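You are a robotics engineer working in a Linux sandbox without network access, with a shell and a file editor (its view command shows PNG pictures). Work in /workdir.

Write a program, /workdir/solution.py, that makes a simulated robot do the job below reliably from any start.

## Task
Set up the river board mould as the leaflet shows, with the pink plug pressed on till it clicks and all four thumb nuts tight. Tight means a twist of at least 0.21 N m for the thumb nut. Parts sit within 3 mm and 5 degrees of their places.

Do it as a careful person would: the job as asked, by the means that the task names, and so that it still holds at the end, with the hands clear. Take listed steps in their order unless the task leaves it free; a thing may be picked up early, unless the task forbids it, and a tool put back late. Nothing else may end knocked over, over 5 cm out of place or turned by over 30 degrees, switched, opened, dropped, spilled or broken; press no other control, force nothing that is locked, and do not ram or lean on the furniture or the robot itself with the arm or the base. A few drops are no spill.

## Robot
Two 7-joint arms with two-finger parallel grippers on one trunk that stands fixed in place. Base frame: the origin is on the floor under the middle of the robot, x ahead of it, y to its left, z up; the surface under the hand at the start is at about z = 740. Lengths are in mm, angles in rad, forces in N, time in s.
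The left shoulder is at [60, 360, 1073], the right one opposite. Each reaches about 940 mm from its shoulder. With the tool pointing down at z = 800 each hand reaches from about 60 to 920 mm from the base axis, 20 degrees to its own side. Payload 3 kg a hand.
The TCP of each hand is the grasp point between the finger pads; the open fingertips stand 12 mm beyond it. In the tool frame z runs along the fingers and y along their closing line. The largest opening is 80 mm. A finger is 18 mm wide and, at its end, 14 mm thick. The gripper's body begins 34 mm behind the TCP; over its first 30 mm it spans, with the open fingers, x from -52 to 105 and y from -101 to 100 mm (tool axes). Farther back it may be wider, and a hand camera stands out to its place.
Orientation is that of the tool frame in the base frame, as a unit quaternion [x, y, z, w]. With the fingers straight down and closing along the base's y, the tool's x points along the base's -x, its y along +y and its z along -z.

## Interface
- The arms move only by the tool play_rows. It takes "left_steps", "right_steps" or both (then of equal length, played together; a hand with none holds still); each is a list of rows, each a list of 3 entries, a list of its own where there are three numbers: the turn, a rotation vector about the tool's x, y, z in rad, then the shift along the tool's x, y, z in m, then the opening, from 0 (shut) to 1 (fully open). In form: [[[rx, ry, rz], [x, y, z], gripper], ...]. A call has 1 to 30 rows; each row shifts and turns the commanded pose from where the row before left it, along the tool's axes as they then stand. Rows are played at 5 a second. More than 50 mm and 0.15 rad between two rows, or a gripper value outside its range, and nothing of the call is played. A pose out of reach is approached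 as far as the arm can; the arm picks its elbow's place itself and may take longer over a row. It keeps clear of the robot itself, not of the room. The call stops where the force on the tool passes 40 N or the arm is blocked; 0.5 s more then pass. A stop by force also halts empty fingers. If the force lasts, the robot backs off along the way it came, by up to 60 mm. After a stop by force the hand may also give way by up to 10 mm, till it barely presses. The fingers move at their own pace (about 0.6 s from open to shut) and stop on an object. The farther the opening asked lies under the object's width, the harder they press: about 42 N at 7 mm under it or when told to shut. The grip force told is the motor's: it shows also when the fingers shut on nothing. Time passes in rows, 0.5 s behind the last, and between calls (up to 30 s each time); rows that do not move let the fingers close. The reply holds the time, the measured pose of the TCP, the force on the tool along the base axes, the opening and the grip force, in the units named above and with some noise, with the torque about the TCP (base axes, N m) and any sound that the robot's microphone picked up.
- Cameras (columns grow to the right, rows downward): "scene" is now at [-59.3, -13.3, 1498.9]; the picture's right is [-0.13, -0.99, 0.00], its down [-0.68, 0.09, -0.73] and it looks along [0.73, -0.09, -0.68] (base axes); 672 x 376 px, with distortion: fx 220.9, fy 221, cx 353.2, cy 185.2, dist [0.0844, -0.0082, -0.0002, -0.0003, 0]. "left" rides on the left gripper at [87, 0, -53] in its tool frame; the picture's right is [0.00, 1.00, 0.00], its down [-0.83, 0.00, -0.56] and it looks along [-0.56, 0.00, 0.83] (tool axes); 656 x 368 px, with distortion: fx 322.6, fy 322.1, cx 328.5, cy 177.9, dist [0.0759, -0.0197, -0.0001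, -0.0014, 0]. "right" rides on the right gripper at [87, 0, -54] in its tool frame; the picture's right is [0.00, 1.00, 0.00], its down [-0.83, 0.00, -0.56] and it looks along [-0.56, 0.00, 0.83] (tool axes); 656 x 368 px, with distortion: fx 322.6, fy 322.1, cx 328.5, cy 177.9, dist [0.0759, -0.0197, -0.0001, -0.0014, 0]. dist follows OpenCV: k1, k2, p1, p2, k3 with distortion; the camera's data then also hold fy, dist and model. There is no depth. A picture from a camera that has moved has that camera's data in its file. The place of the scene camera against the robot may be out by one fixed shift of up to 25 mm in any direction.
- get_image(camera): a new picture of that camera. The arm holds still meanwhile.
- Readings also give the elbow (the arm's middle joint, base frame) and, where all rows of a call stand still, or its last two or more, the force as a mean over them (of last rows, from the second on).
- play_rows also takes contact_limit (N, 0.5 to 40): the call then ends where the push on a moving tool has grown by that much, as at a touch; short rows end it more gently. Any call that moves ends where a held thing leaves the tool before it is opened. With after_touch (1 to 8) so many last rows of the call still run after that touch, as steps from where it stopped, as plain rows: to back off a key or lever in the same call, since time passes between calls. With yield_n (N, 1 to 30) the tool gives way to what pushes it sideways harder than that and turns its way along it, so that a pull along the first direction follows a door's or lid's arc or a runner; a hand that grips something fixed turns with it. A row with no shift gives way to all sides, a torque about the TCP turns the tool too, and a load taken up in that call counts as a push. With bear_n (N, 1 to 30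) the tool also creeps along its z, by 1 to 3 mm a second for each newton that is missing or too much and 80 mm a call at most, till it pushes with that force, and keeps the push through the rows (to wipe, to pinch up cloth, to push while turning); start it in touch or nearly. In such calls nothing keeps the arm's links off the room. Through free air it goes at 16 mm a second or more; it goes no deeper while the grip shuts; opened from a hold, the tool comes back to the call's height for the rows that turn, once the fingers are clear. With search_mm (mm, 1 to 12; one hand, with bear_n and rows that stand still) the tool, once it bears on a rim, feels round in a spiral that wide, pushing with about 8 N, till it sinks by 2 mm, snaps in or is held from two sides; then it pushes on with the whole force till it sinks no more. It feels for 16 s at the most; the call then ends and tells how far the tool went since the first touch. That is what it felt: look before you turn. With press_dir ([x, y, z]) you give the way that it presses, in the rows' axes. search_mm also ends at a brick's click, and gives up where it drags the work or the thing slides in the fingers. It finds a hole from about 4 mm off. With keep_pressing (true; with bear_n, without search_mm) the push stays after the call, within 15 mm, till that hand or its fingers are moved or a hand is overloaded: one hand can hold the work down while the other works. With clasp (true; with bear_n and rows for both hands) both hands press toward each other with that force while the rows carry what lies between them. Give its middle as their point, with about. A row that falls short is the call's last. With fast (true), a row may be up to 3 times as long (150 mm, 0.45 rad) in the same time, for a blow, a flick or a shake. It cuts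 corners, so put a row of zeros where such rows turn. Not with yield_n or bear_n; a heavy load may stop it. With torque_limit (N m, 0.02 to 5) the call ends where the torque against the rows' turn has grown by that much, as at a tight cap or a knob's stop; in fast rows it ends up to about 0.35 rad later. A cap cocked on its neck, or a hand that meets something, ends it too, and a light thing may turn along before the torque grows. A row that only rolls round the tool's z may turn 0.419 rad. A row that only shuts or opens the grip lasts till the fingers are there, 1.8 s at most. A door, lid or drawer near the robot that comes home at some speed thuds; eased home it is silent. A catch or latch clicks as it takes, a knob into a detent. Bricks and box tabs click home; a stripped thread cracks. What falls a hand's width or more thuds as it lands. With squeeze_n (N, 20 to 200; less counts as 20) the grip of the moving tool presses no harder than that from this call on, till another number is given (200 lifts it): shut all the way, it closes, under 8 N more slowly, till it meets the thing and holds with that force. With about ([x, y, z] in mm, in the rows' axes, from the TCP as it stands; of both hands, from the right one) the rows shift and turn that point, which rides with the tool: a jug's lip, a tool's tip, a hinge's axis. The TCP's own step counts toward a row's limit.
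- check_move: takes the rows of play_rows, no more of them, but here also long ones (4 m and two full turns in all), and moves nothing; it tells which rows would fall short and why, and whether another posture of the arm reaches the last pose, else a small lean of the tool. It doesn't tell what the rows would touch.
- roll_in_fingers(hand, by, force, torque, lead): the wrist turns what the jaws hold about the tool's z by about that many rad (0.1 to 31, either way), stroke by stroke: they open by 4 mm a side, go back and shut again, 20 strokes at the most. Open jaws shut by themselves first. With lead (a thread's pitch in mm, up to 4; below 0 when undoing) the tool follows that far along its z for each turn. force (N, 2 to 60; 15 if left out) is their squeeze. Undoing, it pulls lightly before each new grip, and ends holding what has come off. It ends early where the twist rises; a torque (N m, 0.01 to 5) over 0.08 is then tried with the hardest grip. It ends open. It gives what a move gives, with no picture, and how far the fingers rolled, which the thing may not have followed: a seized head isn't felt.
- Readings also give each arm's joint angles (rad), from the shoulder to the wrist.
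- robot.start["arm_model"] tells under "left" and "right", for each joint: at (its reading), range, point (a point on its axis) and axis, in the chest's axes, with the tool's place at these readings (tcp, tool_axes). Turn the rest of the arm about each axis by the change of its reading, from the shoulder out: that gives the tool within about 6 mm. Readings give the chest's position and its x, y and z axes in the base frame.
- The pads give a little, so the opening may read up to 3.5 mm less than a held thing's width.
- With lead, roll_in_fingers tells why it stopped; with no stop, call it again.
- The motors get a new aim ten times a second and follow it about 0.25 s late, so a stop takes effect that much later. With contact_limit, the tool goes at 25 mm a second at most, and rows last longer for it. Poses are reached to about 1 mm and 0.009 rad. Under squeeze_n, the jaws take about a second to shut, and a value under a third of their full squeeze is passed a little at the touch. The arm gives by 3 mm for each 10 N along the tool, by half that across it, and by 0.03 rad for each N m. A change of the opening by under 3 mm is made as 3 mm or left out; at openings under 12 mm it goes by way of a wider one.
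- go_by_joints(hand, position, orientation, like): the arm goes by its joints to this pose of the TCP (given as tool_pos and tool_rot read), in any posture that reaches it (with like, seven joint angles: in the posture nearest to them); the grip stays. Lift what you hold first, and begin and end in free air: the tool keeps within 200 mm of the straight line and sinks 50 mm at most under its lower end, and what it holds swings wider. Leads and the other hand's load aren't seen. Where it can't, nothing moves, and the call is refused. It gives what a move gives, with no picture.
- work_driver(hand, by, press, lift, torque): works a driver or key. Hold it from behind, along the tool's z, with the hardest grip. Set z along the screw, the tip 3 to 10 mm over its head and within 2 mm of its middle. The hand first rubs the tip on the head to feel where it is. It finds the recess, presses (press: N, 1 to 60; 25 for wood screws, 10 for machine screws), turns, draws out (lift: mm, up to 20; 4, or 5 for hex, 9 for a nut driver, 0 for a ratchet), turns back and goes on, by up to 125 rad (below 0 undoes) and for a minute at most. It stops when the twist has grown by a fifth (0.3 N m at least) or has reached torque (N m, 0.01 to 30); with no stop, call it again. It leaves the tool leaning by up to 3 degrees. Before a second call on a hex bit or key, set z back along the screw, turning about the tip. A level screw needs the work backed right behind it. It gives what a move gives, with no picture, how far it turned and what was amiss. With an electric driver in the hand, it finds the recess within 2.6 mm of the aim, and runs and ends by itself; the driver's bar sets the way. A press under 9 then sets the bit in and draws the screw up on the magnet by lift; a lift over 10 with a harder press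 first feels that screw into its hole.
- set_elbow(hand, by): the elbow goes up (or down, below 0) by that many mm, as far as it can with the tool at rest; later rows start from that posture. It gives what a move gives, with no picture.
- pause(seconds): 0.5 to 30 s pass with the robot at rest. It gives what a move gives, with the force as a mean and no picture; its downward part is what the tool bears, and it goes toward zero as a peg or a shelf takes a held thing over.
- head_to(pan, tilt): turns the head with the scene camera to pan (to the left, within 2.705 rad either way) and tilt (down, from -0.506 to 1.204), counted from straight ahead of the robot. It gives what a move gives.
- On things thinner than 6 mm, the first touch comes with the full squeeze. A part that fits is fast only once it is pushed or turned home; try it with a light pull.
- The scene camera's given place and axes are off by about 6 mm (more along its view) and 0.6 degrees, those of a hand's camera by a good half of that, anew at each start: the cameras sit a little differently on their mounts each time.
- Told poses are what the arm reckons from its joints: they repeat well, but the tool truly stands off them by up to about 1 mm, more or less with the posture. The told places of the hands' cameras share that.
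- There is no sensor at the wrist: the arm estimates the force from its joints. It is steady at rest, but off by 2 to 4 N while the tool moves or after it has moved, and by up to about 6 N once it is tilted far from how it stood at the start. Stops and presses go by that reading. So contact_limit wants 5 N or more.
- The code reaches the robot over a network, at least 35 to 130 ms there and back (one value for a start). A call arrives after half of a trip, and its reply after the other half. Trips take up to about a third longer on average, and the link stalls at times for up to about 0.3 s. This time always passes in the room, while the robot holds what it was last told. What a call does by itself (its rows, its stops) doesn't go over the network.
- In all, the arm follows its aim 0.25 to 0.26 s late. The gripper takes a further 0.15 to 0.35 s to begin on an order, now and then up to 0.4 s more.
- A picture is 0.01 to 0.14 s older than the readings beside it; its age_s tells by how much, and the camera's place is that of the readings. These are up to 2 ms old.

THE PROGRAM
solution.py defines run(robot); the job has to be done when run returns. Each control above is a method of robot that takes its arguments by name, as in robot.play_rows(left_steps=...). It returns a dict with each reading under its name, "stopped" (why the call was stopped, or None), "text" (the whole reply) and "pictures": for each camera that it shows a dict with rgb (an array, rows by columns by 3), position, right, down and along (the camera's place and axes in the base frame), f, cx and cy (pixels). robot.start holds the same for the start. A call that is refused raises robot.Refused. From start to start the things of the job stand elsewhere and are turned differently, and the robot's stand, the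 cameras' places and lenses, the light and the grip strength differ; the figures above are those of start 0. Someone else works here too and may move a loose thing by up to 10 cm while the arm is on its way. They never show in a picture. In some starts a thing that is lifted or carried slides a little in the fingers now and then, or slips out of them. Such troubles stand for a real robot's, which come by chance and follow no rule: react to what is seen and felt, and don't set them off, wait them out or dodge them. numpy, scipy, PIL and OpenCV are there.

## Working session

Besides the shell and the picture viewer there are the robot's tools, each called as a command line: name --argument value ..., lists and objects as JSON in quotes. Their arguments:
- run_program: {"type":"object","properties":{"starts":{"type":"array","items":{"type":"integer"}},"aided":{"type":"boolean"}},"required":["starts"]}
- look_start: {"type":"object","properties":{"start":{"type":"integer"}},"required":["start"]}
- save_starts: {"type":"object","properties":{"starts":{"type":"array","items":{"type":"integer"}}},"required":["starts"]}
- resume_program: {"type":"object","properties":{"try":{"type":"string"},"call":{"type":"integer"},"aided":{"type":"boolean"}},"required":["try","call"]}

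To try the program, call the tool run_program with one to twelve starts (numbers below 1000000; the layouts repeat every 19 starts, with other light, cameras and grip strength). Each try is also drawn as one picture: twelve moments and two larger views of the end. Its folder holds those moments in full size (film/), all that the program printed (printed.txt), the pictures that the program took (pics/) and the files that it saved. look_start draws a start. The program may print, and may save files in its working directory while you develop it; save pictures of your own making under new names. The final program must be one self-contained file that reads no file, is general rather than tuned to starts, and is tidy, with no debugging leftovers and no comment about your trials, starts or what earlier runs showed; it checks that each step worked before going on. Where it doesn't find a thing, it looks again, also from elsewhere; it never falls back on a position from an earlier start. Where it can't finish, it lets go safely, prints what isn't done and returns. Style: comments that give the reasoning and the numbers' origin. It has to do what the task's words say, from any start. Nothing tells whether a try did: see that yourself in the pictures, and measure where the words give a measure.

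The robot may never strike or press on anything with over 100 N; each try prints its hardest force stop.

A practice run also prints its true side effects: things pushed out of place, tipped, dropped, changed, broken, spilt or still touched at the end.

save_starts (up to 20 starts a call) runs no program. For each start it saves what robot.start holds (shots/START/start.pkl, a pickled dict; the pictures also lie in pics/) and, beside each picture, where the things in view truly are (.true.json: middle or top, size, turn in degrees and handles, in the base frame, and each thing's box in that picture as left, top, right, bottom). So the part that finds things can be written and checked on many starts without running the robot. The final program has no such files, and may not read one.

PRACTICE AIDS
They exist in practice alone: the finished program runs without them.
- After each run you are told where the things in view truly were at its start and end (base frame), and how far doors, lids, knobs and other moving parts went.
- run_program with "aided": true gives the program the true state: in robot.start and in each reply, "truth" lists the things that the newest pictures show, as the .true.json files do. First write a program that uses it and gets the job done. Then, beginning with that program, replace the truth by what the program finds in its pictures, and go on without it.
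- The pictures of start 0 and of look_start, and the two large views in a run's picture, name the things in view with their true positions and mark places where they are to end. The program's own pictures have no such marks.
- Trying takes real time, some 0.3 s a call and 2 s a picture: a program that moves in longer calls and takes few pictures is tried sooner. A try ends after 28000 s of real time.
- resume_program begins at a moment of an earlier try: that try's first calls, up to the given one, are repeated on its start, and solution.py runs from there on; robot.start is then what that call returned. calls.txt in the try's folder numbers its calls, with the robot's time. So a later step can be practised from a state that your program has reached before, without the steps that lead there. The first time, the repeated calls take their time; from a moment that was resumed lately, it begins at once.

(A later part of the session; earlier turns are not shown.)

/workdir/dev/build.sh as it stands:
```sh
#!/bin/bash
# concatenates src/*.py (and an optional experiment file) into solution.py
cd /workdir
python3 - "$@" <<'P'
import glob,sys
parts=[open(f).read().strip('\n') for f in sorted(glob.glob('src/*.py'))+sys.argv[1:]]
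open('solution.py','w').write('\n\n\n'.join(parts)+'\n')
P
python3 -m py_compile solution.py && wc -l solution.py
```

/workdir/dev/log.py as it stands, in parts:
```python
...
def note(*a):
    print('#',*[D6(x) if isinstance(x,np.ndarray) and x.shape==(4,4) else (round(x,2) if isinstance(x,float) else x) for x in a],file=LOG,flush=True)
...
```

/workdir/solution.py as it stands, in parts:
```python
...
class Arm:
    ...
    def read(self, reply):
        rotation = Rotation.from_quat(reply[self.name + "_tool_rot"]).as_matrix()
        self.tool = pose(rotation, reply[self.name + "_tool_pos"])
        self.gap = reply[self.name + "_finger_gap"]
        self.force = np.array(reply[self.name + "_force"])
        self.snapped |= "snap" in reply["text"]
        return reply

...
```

run_program --starts '[19,21,22,23,24,25,26,34]'

```text
start 19: the program crashed; ended at 0 s after 0 calls; force stops 0; side effects: none; picture: runs/014_start19/film.png
truly, at the start (base frame, mm): mould base middle [707.0, -113.0, 792.0], turned -88.0 degrees; long wall middle [745.0, 75.0, 770.0], turned -178.0 degrees; end wall middle [810.0, 206.0, 770.0], turned -88.0 degrees; walnut slab middle [718.0, 136.0, 762.0], turned 2.0 degrees; press block middle [660.0, 201.0, 760.0], turned -88.0 degrees; clamp bar middle [783.0, 260.0, 765.0], turned -88.0 degrees; long wall middle [759.0, -297.0, 770.0], turned 2.0 degrees; end wall middle [834.0, -423.0, 770.0], turned -88.0 degrees; maple slab middle [736.0, -361.0, 762.0], turned -178.0 degrees; press block middle [684.0, -429.0, 760.0], turned -88.0 degrees; clamp bar middle [811.0, -479.0, 765.0], turned -88.0 degrees; thick washer middle [746.0, 317.0, 761.0], turned -88.0 degrees; thick washer middle [811.0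, 319.0, 761.0], turned -88.0 degrees; thick washer middle [778.0, -538.0, 761.0], turned -88.0 degrees; thick washer middle [843.0, -536.0, 761.0], turned -88.0 degrees; thumb nut middle [655.0, 258.0, 760.0], turned 2.0 degrees
truly, at the end (base frame, mm): mould base middle [707.0, -113.0, 792.0], turned -88.0 degrees; long wall middle [745.0, 75.0, 770.0], turned -178.0 degrees; end wall middle [810.0, 206.0, 770.0], turned -88.0 degrees; walnut slab middle [718.0, 136.0, 762.0], turned 2.0 degrees; press block middle [660.0, 201.0, 760.0], turned -88.0 degrees; clamp bar middle [783.0, 260.0, 765.0], turned -88.0 degrees; long wall middle [759.0, -297.0, 770.0], turned 2.0 degrees; end wall middle [834.0, -423.0, 770.0], turned -88.0 degrees; maple slab middle [736.0, -361.0, 762.0], turned -178.0 degrees; press block middle [684.0, -429.0, 760.0], turned -88.0 degrees; clamp bar middle [811.0, -479.0, 765.0], turned -88.0 degrees; thick washer middle [746.0, 317.0, 761.0], turned -88.0 degrees; thick washer middle [811.0, 319.0, 761.0], turned -88.0 degrees; thick washer middle [778.0, -538.0, 761.0], turned -88.0 degrees; thick washer middle [843.0, -536.0, 761.0], turned -88.0 degrees; thumb nut middle [655.0, 258.0, 760.0], turned 2.0 degrees
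Traceback (most recent call last):
  File "solution.py", line 1479, in <module>
    wrapm(Bench,'survey',after=stock,quiet=True); wrapm(Bench,'survey_again',after=stock,quiet=True)
    ^^^^^
NameError: name 'wrapm' is not defined. Did you mean: 'wrap'?

start 21: the program crashed; ended at 0 s after 0 calls; force stops 0; side effects: none; picture: runs/014_start21/film.png
truly, at the start (base frame, mm): mould base middle [703.0, -154.0, 792.0], turned -91.0 degrees; long wall middle [750.0, 31.0, 770.0], turned 179.0 degrees; end wall middle [821.0, 160.0, 770.0], turned -91.0 degrees; walnut slab middle [725.0, 94.0, 762.0], turned -1.0 degrees; press block middle [671.0, 161.0, 760.0], turned -91.0 degrees; clamp bar middle [797.0, 215.0, 765.0], turned -91.0 degrees; long wall middle [746.0, -340.0, 770.0], turned -1.0 degrees; end wall middle [815.0, -470.0, 770.0], turned -91.0 degrees; maple slab middle [721.0, -404.0, 762.0], turned 179.0 degrees; press block middle [665.0, -469.0, 760.0], turned -91.0 degrees; clamp bar middle [790.0, -525.0, 765.0], turned -91.0 degrees; thick washer middle [762.0, 273.0, 761.0], turned -91.0 degrees; thick washer middle [827.0, 273.0, 761.0], turned -91.0 degrees; thick washer middle [754.0, -583.0, 761.0], turned -91.0 degrees; thick washer middle [819.0, -583.0, 761.0], turned -91.0 degrees; thumb nut middle [669.0, 218.0, 760.0], turned -1.0 degrees
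truly, at the end (base frame, mm): mould base middle [703.0, -154.0, 792.0], turned -91.0 degrees; long wall middle [750.0, 31.0, 770.0], turned 179.0 degrees; end wall middle [821.0, 160.0, 770.0], turned -91.0 degrees; walnut slab middle [725.0, 94.0, 762.0], turned -1.0 degrees; press block middle [671.0, 161.0, 760.0], turned -91.0 degrees; clamp bar middle [797.0, 215.0, 765.0], turned -91.0 degrees; long wall middle [746.0, -340.0, 770.0], turned -1.0 degrees; end wall middle [815.0, -470.0, 770.0], turned -91.0 degrees; maple slab middle [721.0, -404.0, 762.0], turned 179.0 degrees; press block middle [665.0, -469.0, 760.0], turned -91.0 degrees; clamp bar middle [790.0, -525.0, 765.0], turned -91.0 degrees; thick washer middle [762.0, 273.0, 761.0], turned -91.0 degrees; thick washer middle [827.0, 273.0, 761.0], turned -91.0 degrees; thick washer middle [754.0, -583.0, 761.0], turned -91.0 degrees; thick washer middle [819.0, -583.0, 761.0], turned -91.0 degrees; thumb nut middle [669.0, 218.0, 760.0], turned -1.0 degrees
Traceback (most recent call last):
  File "solution.py", line 1479, in <module>
    wrapm(Bench,'survey',after=stock,quiet=True); wrapm(Bench,'survey_again',after=stock,quiet=True)
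    ^^^^^
NameError: name 'wrapm' is not defined. Did you mean: 'wrap'?

start 22: the program crashed; ended at 0 s after 0 calls; force stops 0; side effects: none; picture: runs/014_start22/film.png
truly, at the start (base frame, mm): mould base middle [708.0, -159.0, 792.0], turned -93.0 degrees; long wall middle [764.0, 25.0, 770.0], turned 177.0 degrees; end wall middle [841.0, 149.0, 770.0], turned -93.0 degrees; walnut slab middle [743.0, 89.0, 762.0], turned -3.0 degrees; press block middle [691.0, 158.0, 760.0], turned -93.0 degrees; clamp bar middle [819.0, 206.0, 765.0], turned -93.0 degrees; long wall middle [743.0, -347.0, 770.0], turned -3.0 degrees; end wall middle [805.0, -480.0, 770.0], turned -93.0 degrees; maple slab middle [714.0, -409.0, 762.0], turned 177.0 degrees; press block middle [655.0, -471.0, 760.0], turned -93.0 degrees; clamp bar middle [777.0, -533.0, 765.0], turned -93.0 degrees; thick washer middle [788.0, 266.0, 761.0], turned -93.0 degrees; thick washer middle [853.0, 262.0, 761.0], turned -93.0 degrees; thick washer middle [739.0, -589.0, 761.0], turned -93.0 degrees; thick washer middle [803.0, -593.0, 761.0], turned -93.0 degrees; thumb nut middle [692.0, 215.0, 760.0], turned -3.0 degrees
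truly, at the end (base frame, mm): mould base middle [708.0, -159.0, 792.0], turned -93.0 degrees; long wall middle [764.0, 25.0, 770.0], turned 177.0 degrees; end wall middle [841.0, 149.0, 770.0], turned -93.0 degrees; walnut slab middle [743.0, 89.0, 762.0], turned -3.0 degrees; press block middle [691.0, 158.0, 760.0], turned -93.0 degrees; clamp bar middle [819.0, 206.0, 765.0], turned -93.0 degrees; long wall middle [743.0, -347.0, 770.0], turned -3.0 degrees; end wall middle [805.0, -480.0, 770.0], turned -93.0 degrees; maple slab middle [714.0, -409.0, 762.0], turned 177.0 degrees; press block middle [655.0, -471.0, 760.0], turned -93.0 degrees; clamp bar middle [777.0, -533.0, 765.0], turned -93.0 degrees; thick washer middle [788.0, 266.0, 761.0], turned -93.0 degrees; thick washer middle [853.0, 262.0, 761.0], turned -93.0 degrees; thick washer middle [739.0, -589.0, 761.0], turned -93.0 degrees; thick washer middle [803.0, -593.0, 761.0], turned -93.0 degrees; thumb nut middle [692.0, 215.0, 760.0], turned -3.0 degrees
Traceback (most recent call last):
  File "solution.py", line 1479, in <module>
    wrapm(Bench,'survey',after=stock,quiet=True); wrapm(Bench,'survey_again',after=stock,quiet=True)
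    ^^^^^
NameError: name 'wrapm' is not defined. Did you mean: 'wrap'?

start 23: the program crashed; ended at 0 s after 0 calls; force stops 0; side effects: none; picture: runs/014_start23/film.png
truly, at the start (base frame, mm): mould base middle [730.0, -166.0, 792.0], turned -88.0 degrees; long wall middle [769.0, 21.0, 770.0], turned -178.0 degrees; end wall middle [834.0, 152.0, 770.0], turned -88.0 degrees; walnut slab middle [741.0, 83.0, 762.0], turned 2.0 degrees; press block middle [684.0, 147.0, 760.0], turned -88.0 degrees; clamp bar middle [807.0, 207.0, 765.0], turned -88.0 degrees; long wall middle [782.0, -351.0, 770.0], turned 2.0 degrees; end wall middle [857.0, -477.0, 770.0], turned -88.0 degrees; maple slab middle [759.0, -415.0, 762.0], turned -178.0 degrees; press block middle [707.0, -483.0, 760.0], turned -88.0 degrees; clamp bar middle [834.0, -533.0, 765.0], turned -88.0 degrees; thick washer middle [770.0, 263.0, 761.0], turned -88.0 degrees; thick washer middle [835.0, 266.0, 761.0], turned -88.0 degrees; thick washer middle [801.0, -592.0, 761.0], turned -88.0 degrees; thick washer middle [866.0, -590.0, 761.0], turned -88.0 degrees; thumb nut middle [679.0, 204.0, 760.0], turned 2.0 degrees
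truly, at the end (base frame, mm): mould base middle [730.0, -166.0, 792.0], turned -88.0 degrees; long wall middle [769.0, 21.0, 770.0], turned -178.0 degrees; end wall middle [834.0, 152.0, 770.0], turned -88.0 degrees; walnut slab middle [741.0, 83.0, 762.0], turned 2.0 degrees; press block middle [684.0, 147.0, 760.0], turned -88.0 degrees; clamp bar middle [807.0, 207.0, 765.0], turned -88.0 degrees; long wall middle [782.0, -351.0, 770.0], turned 2.0 degrees; end wall middle [857.0, -477.0, 770.0], turned -88.0 degrees; maple slab middle [759.0, -415.0, 762.0], turned -178.0 degrees; press block middle [707.0, -483.0, 760.0], turned -88.0 degrees; clamp bar middle [834.0, -533.0, 765.0], turned -88.0 degrees; thick washer middle [770.0, 263.0, 761.0], turned -88.0 degrees; thick washer middle [835.0, 266.0, 761.0], turned -88.0 degrees; thick washer middle [801.0, -592.0, 761.0], turned -88.0 degrees; thick washer middle [866.0, -590.0, 761.0], turned -88.0 degrees; thumb nut middle [679.0, 204.0, 760.0], turned 2.0 degrees
Traceback (most recent call last):
  File "solution.py", line 1479, in <module>
    wrapm(Bench,'survey',after=stock,quiet=True); wrapm(Bench,'survey_again',after=stock,quiet=True)
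    ^^^^^
NameError: name 'wrapm' is not defined. Did you mean: 'wrap'?

start 24: the program crashed; ended at 0 s after 0 calls; force stops 0; side effects: none; picture: runs/014_start24/film.png
truly, at the start (base frame, mm): mould base middle [714.0, -136.0, 792.0], turned -92.0 degrees; long wall middle [767.0, 48.0, 770.0], turned 178.0 degrees; end wall middle [842.0, 174.0, 770.0], turned -92.0 degrees; walnut slab middle [744.0, 112.0, 762.0], turned -2.0 degrees; press block middle [692.0, 180.0, 760.0], turned -92.0 degrees; clamp bar middle [819.0, 230.0, 765.0], turned -92.0 degrees; long wall middle [752.0, -324.0, 770.0], turned -2.0 degrees; end wall middle [816.0, -455.0, 770.0], turned -92.0 degrees; maple slab middle [724.0, -386.0, 762.0], turned 178.0 degrees; press block middle [666.0, -449.0, 760.0], turned -92.0 degrees; clamp bar middle [789.0, -509.0, 765.0], turned -92.0 degrees; thick washer middle [786.0, 290.0, 761.0], turned -92.0 degrees; thick washer middle [851.0, 287.0, 761.0], turned -92.0 degrees; thick washer middle [752.0, -566.0, 761.0], turned -92.0 degrees; thick washer middle [817.0, -568.0, 761.0], turned -92.0 degrees; thumb nut middle [691.0, 237.0, 760.0], turned -2.0 degrees
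truly, at the end (base frame, mm): mould base middle [714.0, -136.0, 792.0], turned -92.0 degrees; long wall middle [767.0, 48.0, 770.0], turned 178.0 degrees; end wall middle [842.0, 174.0, 770.0], turned -92.0 degrees; walnut slab middle [744.0, 112.0, 762.0], turned -2.0 degrees; press block middle [692.0, 180.0, 760.0], turned -92.0 degrees; clamp bar middle [819.0, 230.0, 765.0], turned -92.0 degrees; long wall middle [752.0, -324.0, 770.0], turned -2.0 degrees; end wall middle [816.0, -455.0, 770.0], turned -92.0 degrees; maple slab middle [724.0, -386.0, 762.0], turned 178.0 degrees; press block middle [666.0, -449.0, 760.0], turned -92.0 degrees; clamp bar middle [789.0, -509.0, 765.0], turned -92.0 degrees; thick washer middle [786.0, 290.0, 761.0], turned -92.0 degrees; thick washer middle [851.0, 287.0, 761.0], turned -92.0 degrees; thick washer middle [752.0, -566.0, 761.0], turned -92.0 degrees; thick washer middle [817.0, -568.0, 761.0], turned -92.0 degrees; thumb nut middle [691.0, 237.0, 760.0], turned -2.0 degrees
Traceback (most recent call last):
  File "solution.py", line 1479, in <module>
    wrapm(Bench,'survey',after=stock,quiet=True); wrapm(Bench,'survey_again',after=stock,quiet=True)
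    ^^^^^
NameError: name 'wrapm' is not defined. Did you mean: 'wrap'?

start 25: the program crashed; ended at 0 s after 0 calls; force stops 0; side effects: none; picture: runs/014_start25/film.png
truly, at the start (base frame, mm): mould base middle [732.0, -133.0, 792.0], turned -92.0 degrees; long wall middle [782.0, 51.0, 770.0], turned 178.0 degrees; end wall middle [856.0, 178.0, 770.0], turned -92.0 degrees; walnut slab middle [759.0, 115.0, 762.0], turned -2.0 degrees; press block middle [706.0, 183.0, 760.0], turned -92.0 degrees; clamp bar middle [833.0, 234.0, 765.0], turned -92.0 degrees; long wall middle [771.0, -320.0, 770.0], turned -2.0 degrees; end wall middle [837.0, -451.0, 770.0], turned -92.0 degrees; maple slab middle [744.0, -383.0, 762.0], turned 178.0 degrees; press block middle [687.0, -447.0, 760.0], turned -92.0 degrees; clamp bar middle [811.0, -506.0, 765.0], turned -92.0 degrees; thick washer middle [800.0, 293.0, 761.0], turned -92.0 degrees; thick washer middle [865.0, 291.0, 761.0], turned -92.0 degrees; thick washer middle [774.0, -563.0, 761.0], turned -92.0 degrees; thick washer middle [839.0, -565.0, 761.0], turned -92.0 degrees; thumb nut middle [705.0, 240.0, 760.0], turned -2.0 degrees
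truly, at the end (base frame, mm): mould base middle [732.0, -133.0, 792.0], turned -92.0 degrees; long wall middle [782.0, 51.0, 770.0], turned 178.0 degrees; end wall middle [856.0, 178.0, 770.0], turned -92.0 degrees; walnut slab middle [759.0, 115.0, 762.0], turned -2.0 degrees; press block middle [706.0, 183.0, 760.0], turned -92.0 degrees; clamp bar middle [833.0, 234.0, 765.0], turned -92.0 degrees; long wall middle [771.0, -320.0, 770.0], turned -2.0 degrees; end wall middle [837.0, -451.0, 770.0], turned -92.0 degrees; maple slab middle [744.0, -383.0, 762.0], turned 178.0 degrees; press block middle [687.0, -447.0, 760.0], turned -92.0 degrees; clamp bar middle [811.0, -506.0, 765.0], turned -92.0 degrees; thick washer middle [800.0, 293.0, 761.0], turned -92.0 degrees; thick washer middle [865.0, 291.0, 761.0], turned -92.0 degrees; thick washer middle [774.0, -563.0, 761.0], turned -92.0 degrees; thick washer middle [839.0, -565.0, 761.0], turned -92.0 degrees; thumb nut middle [705.0, 240.0, 760.0], turned -2.0 degrees
Traceback (most recent call last):
  File "solution.py", line 1479, in <module>
    wrapm(Bench,'survey',after=stock,quiet=True); wrapm(Bench,'survey_again',after=stock,quiet=True)
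    ^^^^^
NameError: name 'wrapm' is not defined. Did you mean: 'wrap'?

start 26: the program crashed; ended at 0 s after 0 calls; force stops 0; side effects: none; picture: runs/014_start26/film.png
truly, at the start (base frame, mm): mould base middle [722.0, -154.0, 792.0], turned -90.0 degrees; long wall middle [766.0, 32.0, 770.0], turned -180.0 degrees; end wall middle [836.0, 162.0, 770.0], turned -90.0 degrees; walnut slab middle [741.0, 95.0, 762.0], turned 0.0 degrees; press block middle [686.0, 161.0, 760.0], turned -90.0 degrees; clamp bar middle [810.0, 216.0, 765.0], turned -90.0 degrees; long wall middle [768.0, -340.0, 770.0], turned 0.0 degrees; end wall middle [838.0, -468.0, 770.0], turned -90.0 degrees; maple slab middle [743.0, -403.0, 762.0], turned -180.0 degrees; press block middle [688.0, -469.0, 760.0], turned -90.0 degrees; clamp bar middle [813.0, -524.0, 765.0], turned -90.0 degrees; thick washer middle [775.0, 274.0, 761.0], turned -90.0 degrees; thick washer middle [840.0, 275.0, 761.0], turned -90.0 degrees; thick washer middle [778.0, -582.0, 761.0], turned -90.0 degrees; thick washer middle [843.0, -581.0, 761.0], turned -90.0 degrees; thumb nut middle [682.0, 218.0, 760.0], turned 0.0 degrees
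truly, at the end (base frame, mm): mould base middle [722.0, -154.0, 792.0], turned -90.0 degrees; long wall middle [766.0, 32.0, 770.0], turned -180.0 degrees; end wall middle [836.0, 162.0, 770.0], turned -90.0 degrees; walnut slab middle [741.0, 95.0, 762.0], turned 0.0 degrees; press block middle [686.0, 161.0, 760.0], turned -90.0 degrees; clamp bar middle [810.0, 216.0, 765.0], turned -90.0 degrees; long wall middle [768.0, -340.0, 770.0], turned 0.0 degrees; end wall middle [838.0, -468.0, 770.0], turned -90.0 degrees; maple slab middle [743.0, -403.0, 762.0], turned -180.0 degrees; press block middle [688.0, -469.0, 760.0], turned -90.0 degrees; clamp bar middle [813.0, -524.0, 765.0], turned -90.0 degrees; thick washer middle [775.0, 274.0, 761.0], turned -90.0 degrees; thick washer middle [840.0, 275.0, 761.0], turned -90.0 degrees; thick washer middle [778.0, -582.0, 761.0], turned -90.0 degrees; thick washer middle [843.0, -581.0, 761.0], turned -90.0 degrees; thumb nut middle [682.0, 218.0, 760.0], turned 0.0 degrees
Traceback (most recent call last):
  File "solution.py", line 1479, in <module>
    wrapm(Bench,'survey',after=stock,quiet=True); wrapm(Bench,'survey_again',after=stock,quiet=True)
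    ^^^^^
NameError: name 'wrapm' is not defined. Did you mean: 'wrap'?

start 34: the program crashed; ended at 0 s after 0 calls; force stops 0; side effects: none; picture: runs/014_start34/film.png
truly, at the start (base frame, mm): mould base middle [741.0, -147.0, 792.0], turned -90.0 degrees; long wall middle [785.0, 39.0, 770.0], turned -180.0 degrees; end wall middle [855.0, 168.0, 770.0], turned -90.0 degrees; walnut slab middle [760.0, 102.0, 762.0], turned 0.0 degrees; press block middle [705.0, 168.0, 760.0], turned -90.0 degrees; clamp bar middle [830.0, 223.0, 765.0], turned -90.0 degrees; long wall middle [786.0, -333.0, 770.0], turned 0.0 degrees; end wall middle [856.0, -462.0, 770.0], turned -90.0 degrees; maple slab middle [761.0, -396.0, 762.0], turned -180.0 degrees; press block middle [706.0, -462.0, 760.0], turned -90.0 degrees; clamp bar middle [831.0, -517.0, 765.0], turned -90.0 degrees; thick washer middle [795.0, 281.0, 761.0], turned -90.0 degrees; thick washer middle [860.0, 281.0, 761.0], turned -90.0 degrees; thick washer middle [796.0, -575.0, 761.0], turned -90.0 degrees; thick washer middle [861.0, -575.0, 761.0], turned -90.0 degrees; thumb nut middle [702.0, 225.0, 760.0], turned 0.0 degrees
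truly, at the end (base frame, mm): mould base middle [741.0, -147.0, 792.0], turned -90.0 degrees; long wall middle [785.0, 39.0, 770.0], turned -180.0 degrees; end wall middle [855.0, 168.0, 770.0], turned -90.0 degrees; walnut slab middle [760.0, 102.0, 762.0], turned 0.0 degrees; press block middle [705.0, 168.0, 760.0], turned -90.0 degrees; clamp bar middle [830.0, 223.0, 765.0], turned -90.0 degrees; long wall middle [786.0, -333.0, 770.0], turned 0.0 degrees; end wall middle [856.0, -462.0, 770.0], turned -90.0 degrees; maple slab middle [761.0, -396.0, 762.0], turned -180.0 degrees; press block middle [706.0, -462.0, 760.0], turned -90.0 degrees; clamp bar middle [831.0, -517.0, 765.0], turned -90.0 degrees; thick washer middle [795.0, 281.0, 761.0], turned -90.0 degrees; thick washer middle [860.0, 281.0, 761.0], turned -90.0 degrees; thick washer middle [796.0, -575.0, 761.0], turned -90.0 degrees; thick washer middle [861.0, -575.0, 761.0], turned -90.0 degrees; thumb nut middle [702.0, 225.0, 760.0], turned 0.0 degrees
Traceback (most recent call last):
  File "solution.py", line 1479, in <module>
    wrapm(Bench,'survey',after=stock,quiet=True); wrapm(Bench,'survey_again',after=stock,quiet=True)
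    ^^^^^
NameError: name 'wrapm' is not defined. Did you mean: 'wrap'?
```

```bash
cd /workdir; tail -3 dev/log.py | cut -c1-100; cat >> dev/log.py <<'P'
def wrapm(cls,name,before=None,after=None,quiet=False):
    f=getattr(cls,name)
    def g(s,*a,**k):
        if before: before(s,*a,**k)
        q=STATE.get('quiet'); STATE['quiet']=q or quiet; t=time.time()
        try: r=f(s,*a,**k)
        except Trouble as e:
            if not getattr(e,'told',0): note('TROUBLE',name,e); e.told=1
            raise
        finally: STATE['quiet']=q
        STATE['dt']=time.time()-t
        if after: after(s,r,*a,**k)
        return r
    setattr(cls,name,g)
P
cat >> dev/build.sh <<'P'
(cd /tmp && python3 -c "import runpy; runpy.run_path('/workdir/solution.py')['run']" && echo imports ok); python3 -m pyflakes solution.py 2>/dev/null | head
P
dev/build.sh dev/log.py dev/x3.py; python3 -m pyflakes --version; python3 - <<'P'
# poor man's undefined-name check
import ast,builtins
t=ast.parse(open('/workdir/solution.py').read())
d=set(dir(builtins))
for n in ast.walk(t):
    if isinstance(n,(ast.FunctionDef,ast.ClassDef)): d.add(n.name)
    if isinstance(n,ast.Name) and not isinstance(n.ctx,ast.Load): d.add(n.id)
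    if isinstance(n,ast.arg): d.add(n.arg)
    if isinstance(n,ast.alias): d.add(n.asname or n.name)
    if isinstance(n,ast.ExceptHandler) and n.name: d.add(n.name)
print({n.id for n in ast.walk(t) if isinstance(n,ast.Name)}-d)
P
```

```text
    print('  fit',len(REC['fits'])-1,sys._getframe(1).f_code.co_name,group[0].kind.name,len(group),'
Fit.__init__=_fit
def dump(): pickle.dump(REC,open('rec.pkl','wb'))
1509 solution.py
imports ok
set()
python3.13: No module named pyflakes
```

run_program --starts '[19,21,34]'

```text
start 19: the program ran to its end; ended at 1687 s after 550 calls; force stops 0; side effects: none; picture: runs/015_start19/film.png
truly, at the start (base frame, mm): mould base middle [707.0, -113.0, 792.0], turned -88.0 degrees; long wall middle [745.0, 75.0, 770.0], turned -178.0 degrees; end wall middle [810.0, 206.0, 770.0], turned -88.0 degrees; walnut slab middle [718.0, 136.0, 762.0], turned 2.0 degrees; press block middle [660.0, 201.0, 760.0], turned -88.0 degrees; clamp bar middle [783.0, 260.0, 765.0], turned -88.0 degrees; long wall middle [759.0, -297.0, 770.0], turned 2.0 degrees; end wall middle [834.0, -423.0, 770.0], turned -88.0 degrees; maple slab middle [736.0, -361.0, 762.0], turned -178.0 degrees; press block middle [684.0, -429.0, 760.0], turned -88.0 degrees; clamp bar middle [811.0, -479.0, 765.0], turned -88.0 degrees; thick washer middle [746.0, 317.0, 761.0], turned -88.0 degrees; thick washer middle [811.0, 319.0, 761.0], turned -88.0 degrees; thick washer middle [778.0, -538.0, 761.0], turned -88.0 degrees; thick washer middle [843.0, -536.0, 761.0], turned -88.0 degrees; thumb nut middle [655.0, 258.0, 760.0], turned 2.0 degrees
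truly, at the end (base frame, mm): mould base middle [704.0, -113.0, 792.0], turned -88.0 degrees; long wall middle [638.0, -115.0, 790.0], turned -88.0 degrees; end wall middle [702.0, 3.0, 790.0], turned -88.0 degrees; walnut slab middle [670.0, -115.0, 782.0], turned -88.0 degrees; press block middle [703.0, -58.0, 800.0], turned -88.0 degrees; clamp bar middle [703.0, -58.0, 813.0], turned -88.0 degrees; long wall middle [772.0, -111.0, 790.0], turned 92.0 degrees; end wall middle [709.0, -229.0, 790.0], turned -88.0 degrees; maple slab middle [739.0, -111.0, 782.0], turned 92.0 degrees; press block middle [708.0, -167.0, 800.0], turned -88.0 degrees; clamp bar middle [707.0, -168.0, 813.0], turned -88.0 degrees; thick washer middle [636.0, -60.0, 819.0], turned -133.0 degrees; thick washer middle [640.0, -170.0, 819.0], turned -133.0 degrees; thick washer middle [773.0, -166.0, 819.0], turned -53.0 degrees; thick washer middle [770.0, -55.0, 819.0], turned -48.0 degrees; thumb nut middle [639.0, -170.0, 829.0], turned -74.0 degrees
Trying again: the maple slab lies off its place.
Trying again: the long wall is not where it was.
Trying again: the press block lies off its place.
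Not done: the walnut slab is off its place; the press block is off its place; the washer is off its place; the washer is off its place; the washer is off its place; the washer is off its place

start 21: the program ran to its end; ended at 1619 s after 680 calls; force stops 1, the hardest at 43 N; side effects: none; picture: runs/015_start21/film.png
truly, at the start (base frame, mm): mould base middle [703.0, -154.0, 792.0], turned -91.0 degrees; long wall middle [750.0, 31.0, 770.0], turned 179.0 degrees; end wall middle [821.0, 160.0, 770.0], turned -91.0 degrees; walnut slab middle [725.0, 94.0, 762.0], turned -1.0 degrees; press block middle [671.0, 161.0, 760.0], turned -91.0 degrees; clamp bar middle [797.0, 215.0, 765.0], turned -91.0 degrees; long wall middle [746.0, -340.0, 770.0], turned -1.0 degrees; end wall middle [815.0, -470.0, 770.0], turned -91.0 degrees; maple slab middle [721.0, -404.0, 762.0], turned 179.0 degrees; press block middle [665.0, -469.0, 760.0], turned -91.0 degrees; clamp bar middle [790.0, -525.0, 765.0], turned -91.0 degrees; thick washer middle [762.0, 273.0, 761.0], turned -91.0 degrees; thick washer middle [827.0, 273.0, 761.0], turned -91.0 degrees; thick washer middle [754.0, -583.0, 761.0], turned -91.0 degrees; thick washer middle [819.0, -583.0, 761.0], turned -91.0 degrees; thumb nut middle [669.0, 218.0, 760.0], turned -1.0 degrees
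truly, at the end (base frame, mm): mould base middle [702.0, -155.0, 792.0], turned -91.0 degrees; long wall middle [635.0, -154.0, 790.0], turned -91.0 degrees; end wall middle [704.0, -39.0, 790.0], turned -91.0 degrees; walnut slab middle [667.0, -155.0, 782.0], turned -91.0 degrees; press block middle [700.0, -209.0, 800.0], turned -90.0 degrees; clamp bar middle [703.0, -99.0, 813.0], turned -91.0 degrees; long wall middle [770.0, -156.0, 790.0], turned 89.0 degrees; end wall middle [701.0, -270.0, 790.0], turned -91.0 degrees; maple slab middle [737.0, -155.0, 782.0], turned 89.0 degrees; press block middle [703.0, -99.0, 800.0], turned -91.0 degrees; clamp bar middle [700.0, -209.0, 813.0], turned -91.0 degrees; thick washer middle [636.0, -99.0, 819.0], turned -136.0 degrees; thick washer middle [634.0, -208.0, 819.0], turned -135.0 degrees; thick washer middle [769.0, -100.0, 819.0], turned -56.0 degrees; thumb nut middle [663.0, 220.0, 760.0], turned -1.0 degrees; thumb nut middle [692.0, 277.0, 760.0], turned -1.0 degrees
Trying again: the part slipped out of the right hand.
Trying again: the end wall would not go in.
Trying again: the left hand did not get where it should: None.
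Trying again: the left hand did not get where it should: None.
Trying again: the right hand did not get where it should: stopped in row 2 (right hand): the force on the tool passed its limit at 43 N (the readings are from after the stop); the commanded pose is now the measured one.
Trying again: the left hand did not get where it should: None.
Trying again: the left hand did not get where it should: None.
Trying again: the left hand did not get where it should: None.
Not done: the left hand did not get where it should: None

start 34: the program ran to its end; ended at 1624 s after 548 calls; force stops 0; side effects: none; picture: runs/015_start34/film.png
truly, at the start (base frame, mm): mould base middle [741.0, -147.0, 792.0], turned -90.0 degrees; long wall middle [785.0, 39.0, 770.0], turned -180.0 degrees; end wall middle [855.0, 168.0, 770.0], turned -90.0 degrees; walnut slab middle [760.0, 102.0, 762.0], turned 0.0 degrees; press block middle [705.0, 168.0, 760.0], turned -90.0 degrees; clamp bar middle [830.0, 223.0, 765.0], turned -90.0 degrees; long wall middle [786.0, -333.0, 770.0], turned 0.0 degrees; end wall middle [856.0, -462.0, 770.0], turned -90.0 degrees; maple slab middle [761.0, -396.0, 762.0], turned -180.0 degrees; press block middle [706.0, -462.0, 760.0], turned -90.0 degrees; clamp bar middle [831.0, -517.0, 765.0], turned -90.0 degrees; thick washer middle [795.0, 281.0, 761.0], turned -90.0 degrees; thick washer middle [860.0, 281.0, 761.0], turned -90.0 degrees; thick washer middle [796.0, -575.0, 761.0], turned -90.0 degrees; thick washer middle [861.0, -575.0, 761.0], turned -90.0 degrees; thumb nut middle [702.0, 225.0, 760.0], turned 0.0 degrees
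truly, at the end (base frame, mm): mould base middle [738.0, -147.0, 792.0], turned -89.0 degrees; long wall middle [671.0, -148.0, 790.0], turned -89.0 degrees; end wall middle [736.0, -31.0, 790.0], turned -89.0 degrees; walnut slab middle [704.0, -146.0, 782.0], turned -89.0 degrees; press block middle [737.0, -92.0, 800.0], turned -89.0 degrees; clamp bar middle [737.0, -91.0, 813.0], turned -89.0 degrees; long wall middle [805.0, -146.0, 790.0], turned 91.0 degrees; end wall middle [740.0, -263.0, 790.0], turned -89.0 degrees; maple slab middle [772.0, -146.0, 782.0], turned 90.0 degrees; press block middle [739.0, -200.0, 800.0], turned -89.0 degrees; clamp bar middle [738.0, -202.0, 813.0], turned -89.0 degrees; thick washer middle [671.0, -93.0, 819.0], turned -119.0 degrees; thick washer middle [671.0, -202.0, 819.0], turned -135.0 degrees; thick washer middle [804.0, -91.0, 819.0], turned -51.0 degrees; thumb nut middle [670.0, -92.0, 829.0], turned -47.0 degrees; thumb nut middle [804.0, -91.0, 829.0], turned -168.0 degrees
Trying again: the walnut slab lies off its place.
Trying again: the maple slab lies off its place.
Not done: the walnut slab is off its place; the end wall is off its place; the end wall is off its place; the press block is off its place; the washer is off its place; the washer is off its place; the washer is off its place; the washer is off its place
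```

```bash
cd /workdir; for s in 19 34; do echo S$s; grep "^# \(checked\|wiggle\|TROUBLE\|tight\|lowered F\)" runs/015_start$s/log.txt | sed 's/  */ /g; s/^# //' | cut -c1-100; done
```

```text
S19
checked True walnut slab [ 1.58 0.55 -0.31 -0. 0. 0.2 ] sup 0.97
checked False maple slab [ 0.14 1.08 0.01 0. -0. 0.15] sup 1.00
TROUBLE fit_part the maple slab lies off its place
checked True maple slab [-0.31 0.65 0.05 0.01 -0. 0.03] sup 1.00
wiggle at 92.8 moved [-0.2 -0.2 -4.3] F [ 0.9 -0.2 -2.6]
checked True long wall [-0.26 -0.65 0.56 -0. 0. 0.01] sup 0.98
TROUBLE take the long wall is not where it was
wiggle at 93.0 moved [ 0.1 0.8 -5.1] F [ 0.1 0.2 -2.6]
checked True long wall [ 0.67 0.54 0.22 0.02 0.01 -0.07] sup 0.99
wiggle at 91.2 moved [ 0.7 0.4 -4.8] F [ 1.3 -0.3 -0.6]
wiggle at 75.0 moved [ 0. 0.3 -5.6] F [ 0.1 0.9 -1.6]
checked True end wall [ 1.57 0.29 -0.06 0. 0. 0.61] sup 0.99
wiggle at 91.5 moved [ 0.5 0.2 -5.2] F [ 1.1 -0.6 -2.6]
wiggle at 74.7 moved [ 0.1 0.5 -4.9] F [ 0.4 -1.3 -2.4]
checked True end wall [ 1.08 -0.96 0. 0. -0. -0.16] sup 1.00
checked False press block [-0.01 -2.19 0.04 0. -0. 0.61] sup 0.95
TROUBLE fit_part the press block lies off its place
checked True press block [ 0.27 0.5 0.01 -0. -0. 0.27] sup 0.97
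checked True press block [ 1.44 0.42 0.05 -0. -0. 0.24] sup 0.87
checked True clamp bar [ 0.35 -0.01 -0.02 -0. -0. -0.04] sup 0.95
checked True clamp bar [ 0.67 -0.34 -0.06 0. -0. 0.01] sup 0.93
wiggle at 90.9 moved [-0.1 0.1 -4.9] F [-0.4 2.5 -0.4]
tight True [ 706.19 -113.18 751.41 0. 0. 2.14]
tight True [ 705.5 -113.41 751.41 0. 0. 1.98]
tight True [ 705.16 -113.55 751.41 0. 0. 2.16]
tight True [ 704.24 -112.98 751.41 0. 0. 2.18]
checked True plug [-0.47 0.11 -0.04 0. -0. -0. ] sup 0.91
checked False walnut slab [0.88 0.73 0.09 0. 0. 0.36] sup 0.95
checked True maple slab [-0.76 0.63 -0.21 -0. -0.01 0.1 ] sup 0.99
checked True long wall [-0.53 -0.79 0.13 0. -0.01 0.04] sup 0.96
checked True long wall [ 0.35 -0.29 0.03 0. -0. -0.16] sup 1.00
checked True end wall [ 1.12 0.26 -0.13 -0.01 0. 0.07] sup 0.99
checked True end wall [ 1.41 -0.93 -0.32 -0. 0.01 0.09] sup 0.99
checked False press block [-4.6 3.75 -0.01 -0. -0. 0.55] sup 0.54
checked True press block [ 0.73 -0.19 0.01 0. -0. -0.24] sup 0.92
checked True clamp bar [ 0. 0.35 -0.37 -0. -0. -0.05] sup 0.97
checked True clamp bar [ 0.82 -0.03 -0.53 -0. -0. 0.07] sup 0.94
checked False washer [0. 0. 0. 0. 0. 0.] sup 0.00
checked False washer [0. 0. 0. 0. 0. 0.] sup 0.00
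checked False washer [-0. -0. 0. 0. 0. 0.] sup 0.00
checked False washer [0. 0. 0. 0. 0. 0.] sup 0.00
checked True thumb nut [-0.02 -0.01 -0.06 -0. -0. 0. ] sup 0.93
checked True thumb nut [-0.46 0.74 0. -0. -0. -0. ] sup 0.97
checked True thumb nut [ 0.15 0.51 -0.1 -0. 0. 0. ] sup 0.94
checked True thumb nut [-0.35 0.18 -0.16 -0. 0. -0. ] sup 0.97
S34
checked False walnut slab [ 1.35 1.19 -0.32 0. 0. 0.42] sup 1.00
TROUBLE fit_part the walnut slab lies off its place
checked True walnut slab [-1.23 0.78 0.17 -0.01 0. -0.2 ] sup 0.98
checked False maple slab [-0.15 1.26 0.12 0.01 -0. -0.16] sup 1.00
TROUBLE fit_part the maple slab lies off its place
checked True maple slab [-0.19 0.21 0.08 0. -0. -0.28] sup 1.00
wiggle at 93.4 moved [ 0.4 0.7 -4.2] F [ 0.3 1.5 -0.6]
checked True long wall [-0.01 -0.84 0.46 -0. 0. -0.12] sup 0.99
wiggle at 94.1 moved [ 0.1 -0.7 -4.5] F [-0.1 0.8 -0.6]
checked True long wall [ 0.59 0.71 0.31 0. -0. -0.06] sup 1.00
wiggle at 89.9 moved [-0.3 0.5 -3.8] F [0. 0.9 0.7]
wiggle at 74.4 moved [ 0.1 0.2 -3.9] F [0.1 0.7 0.9]
checked True end wall [ 1.71 -0.64 -0.02 0. 0. 0.32] sup 0.99
wiggle at 91.9 moved [ 0.2 0.4 -3.9] F [ 0.3 -1.1 0.6]
wiggle at 76.3 moved [-0.4 -0.6 -4.2] F [0.5 1.1 1.2]
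checked True end wall [-1.21 -0.27 -0.02 -0. -0. -0.05] sup 1.00
checked True press block [ 0.41 0.72 -0.01 -0. 0. -0.04] sup 0.84
checked True press block [-0.73 -0.07 0.07 0. -0. -0.04] sup 0.95
checked True clamp bar [ 0.8 -0.62 -0.03 0. -0. 0.49] sup 0.93
checked True clamp bar [-0.41 0.57 0.03 -0. -0. -0.01] sup 0.93
tight True [ 739.82 -147.09 752.03 0. -0. 0.07]
tight True [ 739.22 -147.04 752.03 -0. -0. -0.09]
tight True [ 739.37 -147.58 752.03 -0. -0. -0.1 ]
tight True [ 738.95 -147.22 752.03 0. -0. -0. ]
checked True plug [-0.11 -0.21 -0.03 0. -0. -0. ] sup 0.90
checked False walnut slab [-0.73 1.4 0.1 0. 0. -0.15] sup 0.99
checked True maple slab [-0.48 0.23 -0.05 -0. -0. -0.19] sup 0.99
checked True long wall [-0.26 -0.87 0.3 -0. -0. -0.07] sup 0.97
checked True long wall [ 0.69 -0.25 0.02 -0. -0. 0.03] sup 1.00
checked False end wall [ 2.58 -0.46 -0.08 0. 0. 0.09] sup 1.00
checked False end wall [ 2.45 -0.01 0.06 -0. 0. -0.1 ] sup 1.00
checked True press block [ 0.8 0.82 -0. -0. 0. 0.58] sup 0.89
checked False press block [-0.57 4.33 -0.01 -0. 0. 1.15] sup 0.67
checked True clamp bar [-0.57 -0.32 -0.03 -0. -0. 0.46] sup 0.98
checked True clamp bar [-0.27 0.82 0.11 -0.01 0. 0.05] sup 0.95
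checked False washer [ 0. 0. 0. -0. 0. -0.] sup 0.00
checked False washer [-0. 0. 0. -0. 0. -0.] sup 0.00
checked False washer [ 0. 0. 0. -0. 0. -0.] sup 0.00
checked False washer [-0. 0. 0. -0. 0. -0.] sup 0.00
checked True thumb nut [-0.19 0.04 0.12 -0. -0. -0. ] sup 0.93
checked True thumb nut [ 0.25 -0.1 -0.02 -0. 0. 0. ] sup 0.94
checked True thumb nut [-0.12 0.29 0.22 -0. 0. -0. ] sup 0.98
checked True thumb nut [ 0.3 0.23 0.08 -0. 0. 0. ] sup 0.95
```

```bash
cd /workdir; f=runs/015_start21/log.txt; grep -n "^# \(TROUBLE\|====\|wiggle\|lowered F\)" $f | sed 's/  */ /g' | cut -c1-125 | sed -n '8,60p'
```

```text
220:# ==== long wall [ 45. 186.] -> [-67. 0.] left [ 0. 0. 35.] [-90.57 -0. 0. ] 246.75
252:# wiggle at 96.4 moved [ 0.7 0.2 -4.7] F [ 0.7 -0.7 -0.6]
262:# ==== end wall [116. 315.] -> [ 0. 116.] left [-5.48 0. 34.95] [-0.48 -0. -5. ] 278.0
295:# wiggle at 90.3 moved [ 0.1 -0.1 -3.4] F [ 0.4 1.1 -0.1]
298:# wiggle at 75.1 moved [ 0.2 -0.4 -4.3] F [ 0.6 -0.1 0. ]
301:# wiggle at 57.6 moved [ 0.2 0.5 -0.6] F [0.5 0. 7.5]
302:# lowered False rise 36.0 [ 0.41 -0.1 3.3 -0.1 -1.05 -0.14]
322:# wiggle at 90.4 moved [-0.2 -0.1 -4. ] F [-0.1 0.1 -0.6]
325:# wiggle at 75.1 moved [-0.3 -0.1 -4.3] F [ 0. 0.6 -0.5]
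328:# wiggle at 57.5 moved [-0.3 0.1 -0.7] F [0.4 1.6 6.8]
329:# lowered False rise 36.0 [ 1.61 -0.58 3.03 -0.1 -1.08 -0.11]
346:# wiggle at 94.8 moved [ 0. -0.1 -3.5] F [0.9 0.9 1.2]
349:# wiggle at 79.0 moved [ 0.4 0. -3.7] F [0.6 0.7 1.1]
352:# wiggle at 61.9 moved [ 0.4 0.1 -0.1] F [-1.6 0.6 8.9]
353:# lowered False rise 36.0 [ 1.3 -0.2 3.86 -0.08 -0.87 -0.18]
354:# TROUBLE fit_part the end wall would not go in
377:# ==== end wall [116. 314.] -> [ 0. 116.] left [-5.48 0. 34.95] [-0.77 -0. -5. ] 384.85
407:# wiggle at 93.2 moved [-0.9 0.3 -4.2] F [ 1. -0.7 -1.1]
410:# wiggle at 76.9 moved [ 0. 0.6 -3.4] F [0.9 0.2 1.2]
420:# ==== end wall [ 115. -314.] -> [ 0. -116.] right [-25. 0. 35.] [-0.53 0. 0. ] 412.3
454:# wiggle at 91.8 moved [ 0.2 -0.5 -4.5] F [ 1.2 0.3 -2.3]
457:# wiggle at 75.1 moved [ 0. -0.1 -5. ] F [ 0.3 -0.9 -1.5]
467:# ==== press block [ -35. -315.] -> [ 0. 55.] right [ 0. 0. 16.] [-0.53 -0. 0. ] 440.73
503:# ==== press block [-35. 315.] -> [ 0. -55.] right [-21.03 0. 15.82] [ -0.5 0. -10. ] 456.98
544:# ==== clamp bar [ 91. -370.] -> [ 0. -55.] right [-20. 0. 14.] [-0.52 0. -0. ] 476.93
581:# ==== clamp bar [ 90. 370.] -> [ 0. 55.] left [-5.7 0. 13.95] [-0.51 0. -5. ] 497.13
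622:# ==== washer [ 55. -428.] -> [67. 55.] right [0. 0. 9.] [14.51 -0. 0. ] 517.92
658:# ==== washer [ 55. 427.] -> [-67. 55.] left [0. 0. 9.] [-45.64 0. -0. ] 541.38
695:# ==== washer [ 120. -428.] -> [ 67. -55.] right [-1.29 0. 8.82] [ 14.49 0. -10. ] 559.7
728:# ==== washer [120. 427.] -> [-67. -55.] left [-1.29 0. 8.82] [-45.56 0. -10. ] 577.05
761:# ==== thumb nut [ -38. -372.] -> [-67. -55.] right [ 0. 0. 16.] [14.49 -0. 0. ] 596.29
802:# ==== thumb nut [ -14. -431.] -> [ 67. -55.] right [ 0. 0. 16.] [14.4 -0. -0. ] 776.32
839:# ==== thumb nut [-39. 371.] -> [-67. 55.] left [ 0. 0. 16.] [-45.87 -0. 0. ] 962.35
859:# TROUBLE fit_part the left hand did not get where it should: None
883:# ==== thumb nut [-42. 372.] -> [-67. 55.] left [ 0. 0. 16.] [-45.93 0. 0. ] 995.54
902:# TROUBLE fit_part the left hand did not get where it should: None
914:# TROUBLE survey_again the right hand did not get where it should: stopped in row 2 (right hand): the force on the tool p
931:# ==== thumb nut [-45. 373.] -> [-67. 55.] left [ 0. 0. 16.] [-31.06 0. -0. ] 1030.49
950:# TROUBLE fit_part the left hand did not get where it should: None
972:# ==== thumb nut [-43. 373.] -> [-67. 55.] left [ 0. 0. 16.] [-31.02 -0. -0. ] 1064.18
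991:# TROUBLE fit_part the left hand did not get where it should: None
1015:# ==== thumb nut [-43. 373.] -> [-67. 55.] left [ 0. 0. 16.] [-31.04 -0. 0. ] 1094.95
1034:# TROUBLE fit_part the left hand did not get where it should: None
1056:# ==== thumb nut [-43. 372.] -> [-67. 55.] left [ 0. 0. 16.] [-45.9 -0. -0. ] 1128.34
1075:# TROUBLE fit_part the left hand did not get where it should: None
```

```bash
cd /workdir; f=runs/015_start21/log.txt; c(){ sed -n "$1p" $f | sed 's/  */ /g; s/ +- .*//' | cut -c1-${2:-150}; }; c 839,866; echo; c 903,914 130; echo; grep -n "left the tool" $f | cut -c1-200; sed -n 262,354p $f | grep "held" | sed 's/  */ /g'
```

```text
# ==== thumb nut [-39. 371.] -> [-67. 55.] left [ 0. 0. 16.] [-45.87 -0. 0. ] 962.35
491 play {right: 13} t 1260.9 [ 439.6 -449.7 1033.6] F [ 0.9 -1.8 -1.9] gap 41.8 0.1 
492 play {left: 11} t 1264.0 [670.1 218.4 886.5] F [0.5 0.6 0. ] gap 37.7 0.0 
493 image left
 fit 214 take thumb nut 1 sup 1.00 n 85 [-0.62 -0.14 -0.16 0. 0. 0. ]
494 play {left: 5} t 1265.6 [668.7 218. 796.3] F [0.9 0.7 1. ] gap 37.7 0.1 
495 image left
 fit 215 take thumb nut 1 sup 0.95 n 92 [ 0.09 0.1 -0.14 -0. 0. 0. ]
496 play {left: 10, contact_limit: 10} t 1268.3 [669.4 218.3 768.9] F [1.8 1.1 1.2] gap 37.7 0.1 
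497 play {left: 3} t 1269.8 [669.4 218.4 768.9] F [1.8 1. 1.3] gap 26.4 38.5 
498 play {left: 11} t 1272.6 [668.7 218.3 887.7] F [ 0.7 -1.1 1. ] gap 26.4 38.6 
499 image left
 fit 216 <genexpr> thumb nut 1 sup 0.51 n 61 [-0.06 0.05 -0.1 -0. -0. 0. ]
 fit 217 <genexpr> thumb nut 1 sup 0.87 n 61 [-2.27 0.08 0.66 -0.01 1.34 0. ]
# held [-1.3 0.08 1.1 -0.01 1.32 0. ] sup 0.51 0.87
500 play {left: 16} t 1275.7 [641.1 -40.4 887.3] F [ 0.8 -0.6 -0.5] gap 26.4 38.7 
501 play {left: 5} t 1276.4 [641.2 -40.4 887. ] F [ 0.9 -0.5 -0.3] gap 26.4 39.2 
502 play {left: 5} t 1277.1 [641.2 -40.4 887. ] F [ 0.9 -0.6 -0.2] gap 26.4 38.8 
503 play {left: 5} t 1277.9 [641.2 -40.4 887. ] F [ 0.9 -0.6 -0.3] gap 26.4 39.0 
504 play {left: 5} t 1278.7 [641.2 -40.4 887. ] F [ 0.9 -0.5 -0.5] gap 26.4 38.9 
# TROUBLE fit_part the left hand did not get where it should: None
505 play {left: 5} t 1280.2 [641.5 -40.5 902.7] F [ 0.7 -0.8 -0.8] gap 26.4 39.1 
506 play {left: 13} t 1283.3 [666.4 218.8 781.6] F [-0.5 -0.6 1.2] gap 26.4 39.3 
507 play {left: 9, contact_limit: 8} t 1285.7 [666.4 218.2 769. ] F [-0.9 0.3 4. ] gap 26.4 39.2 
508 play {left: 3} t 1287.2 [666.3 218.1 768.1] F [-0.5 -0.1 1.3] gap 33.3 0.1 
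509 play {left: 10} t 1289.8 [666.1 218.3 887.3] F [-0.2 -0.1 -0.7] gap 33.3 0.2 
510 play {left: 11} t 1292.5 [ 437.9 449.4 1032.5] F [-0.4 -0.7 0.3] gap 33.3 0.0 
511 play {left: 3} t 1293.7 [ 440.3 450.2 1032.8] F [-0.6 -0.6 0.4] gap 33.3 0.0 

539 play {left: 5} t 1344.8 [640.7 -42.4 903.9] F [ 0.3 -0.1 0.6] gap 26.4 39.0 
540 play {left: 13} t 1348.0 [664.9 219.4 782.5] F [-0.4 -0.3 0.5] gap 26.4 38.7 
541 play {left: 9, contact_limit: 8} t 1350.3 [664.8 219.3 769.1] F [-0.1 0.2 0.8] gap 26.4 38.6 
542 play {left: 3} t 1351.7 [664.8 219.3 769.1] F [0. 0.2 1. ] gap 33.3 0.1 
543 play {left: 10} t 1354.2 [665.4 218.3 889.2] F [ 1. -0.1 -0.8] gap 33.3 0.1 
544 play {left: 11} t 1357.0 [ 438.2 448.4 1036.3] F [0.5 0.3 0.6] gap 33.3 0.1 
545 play {left: 3} t 1358.2 [ 440. 449.7 1033.1] F [-0.2 0.6 1.4] gap 33.3 0.0 
546 play {right: 10} t 1360.7 [ 706.7 -596.2 977.8] F [ 0.6 -2. -1.1] gap 79.8 0.2 
547 image right
548 play {right: 15} t 1364.3 [ 755. -659.8 978.9] F [-12.8 25.8 -2.9] gap 79.8 0.1 
549 play {right: 3} t 1365.2 [ 756.4 -661.4 977.9] F [-0.9 4.5 0.1] gap 79.8 0.2 stopped in row 2 (right hand): the force on the t
# TROUBLE survey_again the right hand did not get where it should: stopped in row 2 (right hand): the force on the tool passed its

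117:78 play {right: 11} t 175.5 [ 710.7 -399.4  855.3] F [ 0.1 -0.8 -1.7] gap 0.0 20.5 stopped in row 8 (right hand): the held thing left the tool; the commanded pose is now the measured one 
# held [ 0.39 0.11 -1.46 -0.05 -0.2 0.22] sup 1.00 1.00
# held [ 0.4 0.1 -1.46 -0.09 -0.21 0.22] sup 0.85 0.93
# held [ 0.35 0.11 -1.49 -0.08 -0.21 0.19] sup 1.00 1.00
# held [ 0.35 0.14 -1.46 -0.02 -0.22 0.11] sup 0.85 0.86
# held [ 0.37 0.19 -1.42 0.02 -0.23 0.07] sup 0.86 0.97
# held [ 0.38 0.21 -1.38 0.05 -0.25 0.04] sup 0.80 0.87
# held [ 2.05 0.35 2.64 -0.01 -0.71 -0.15] sup 0.53 0.91
```

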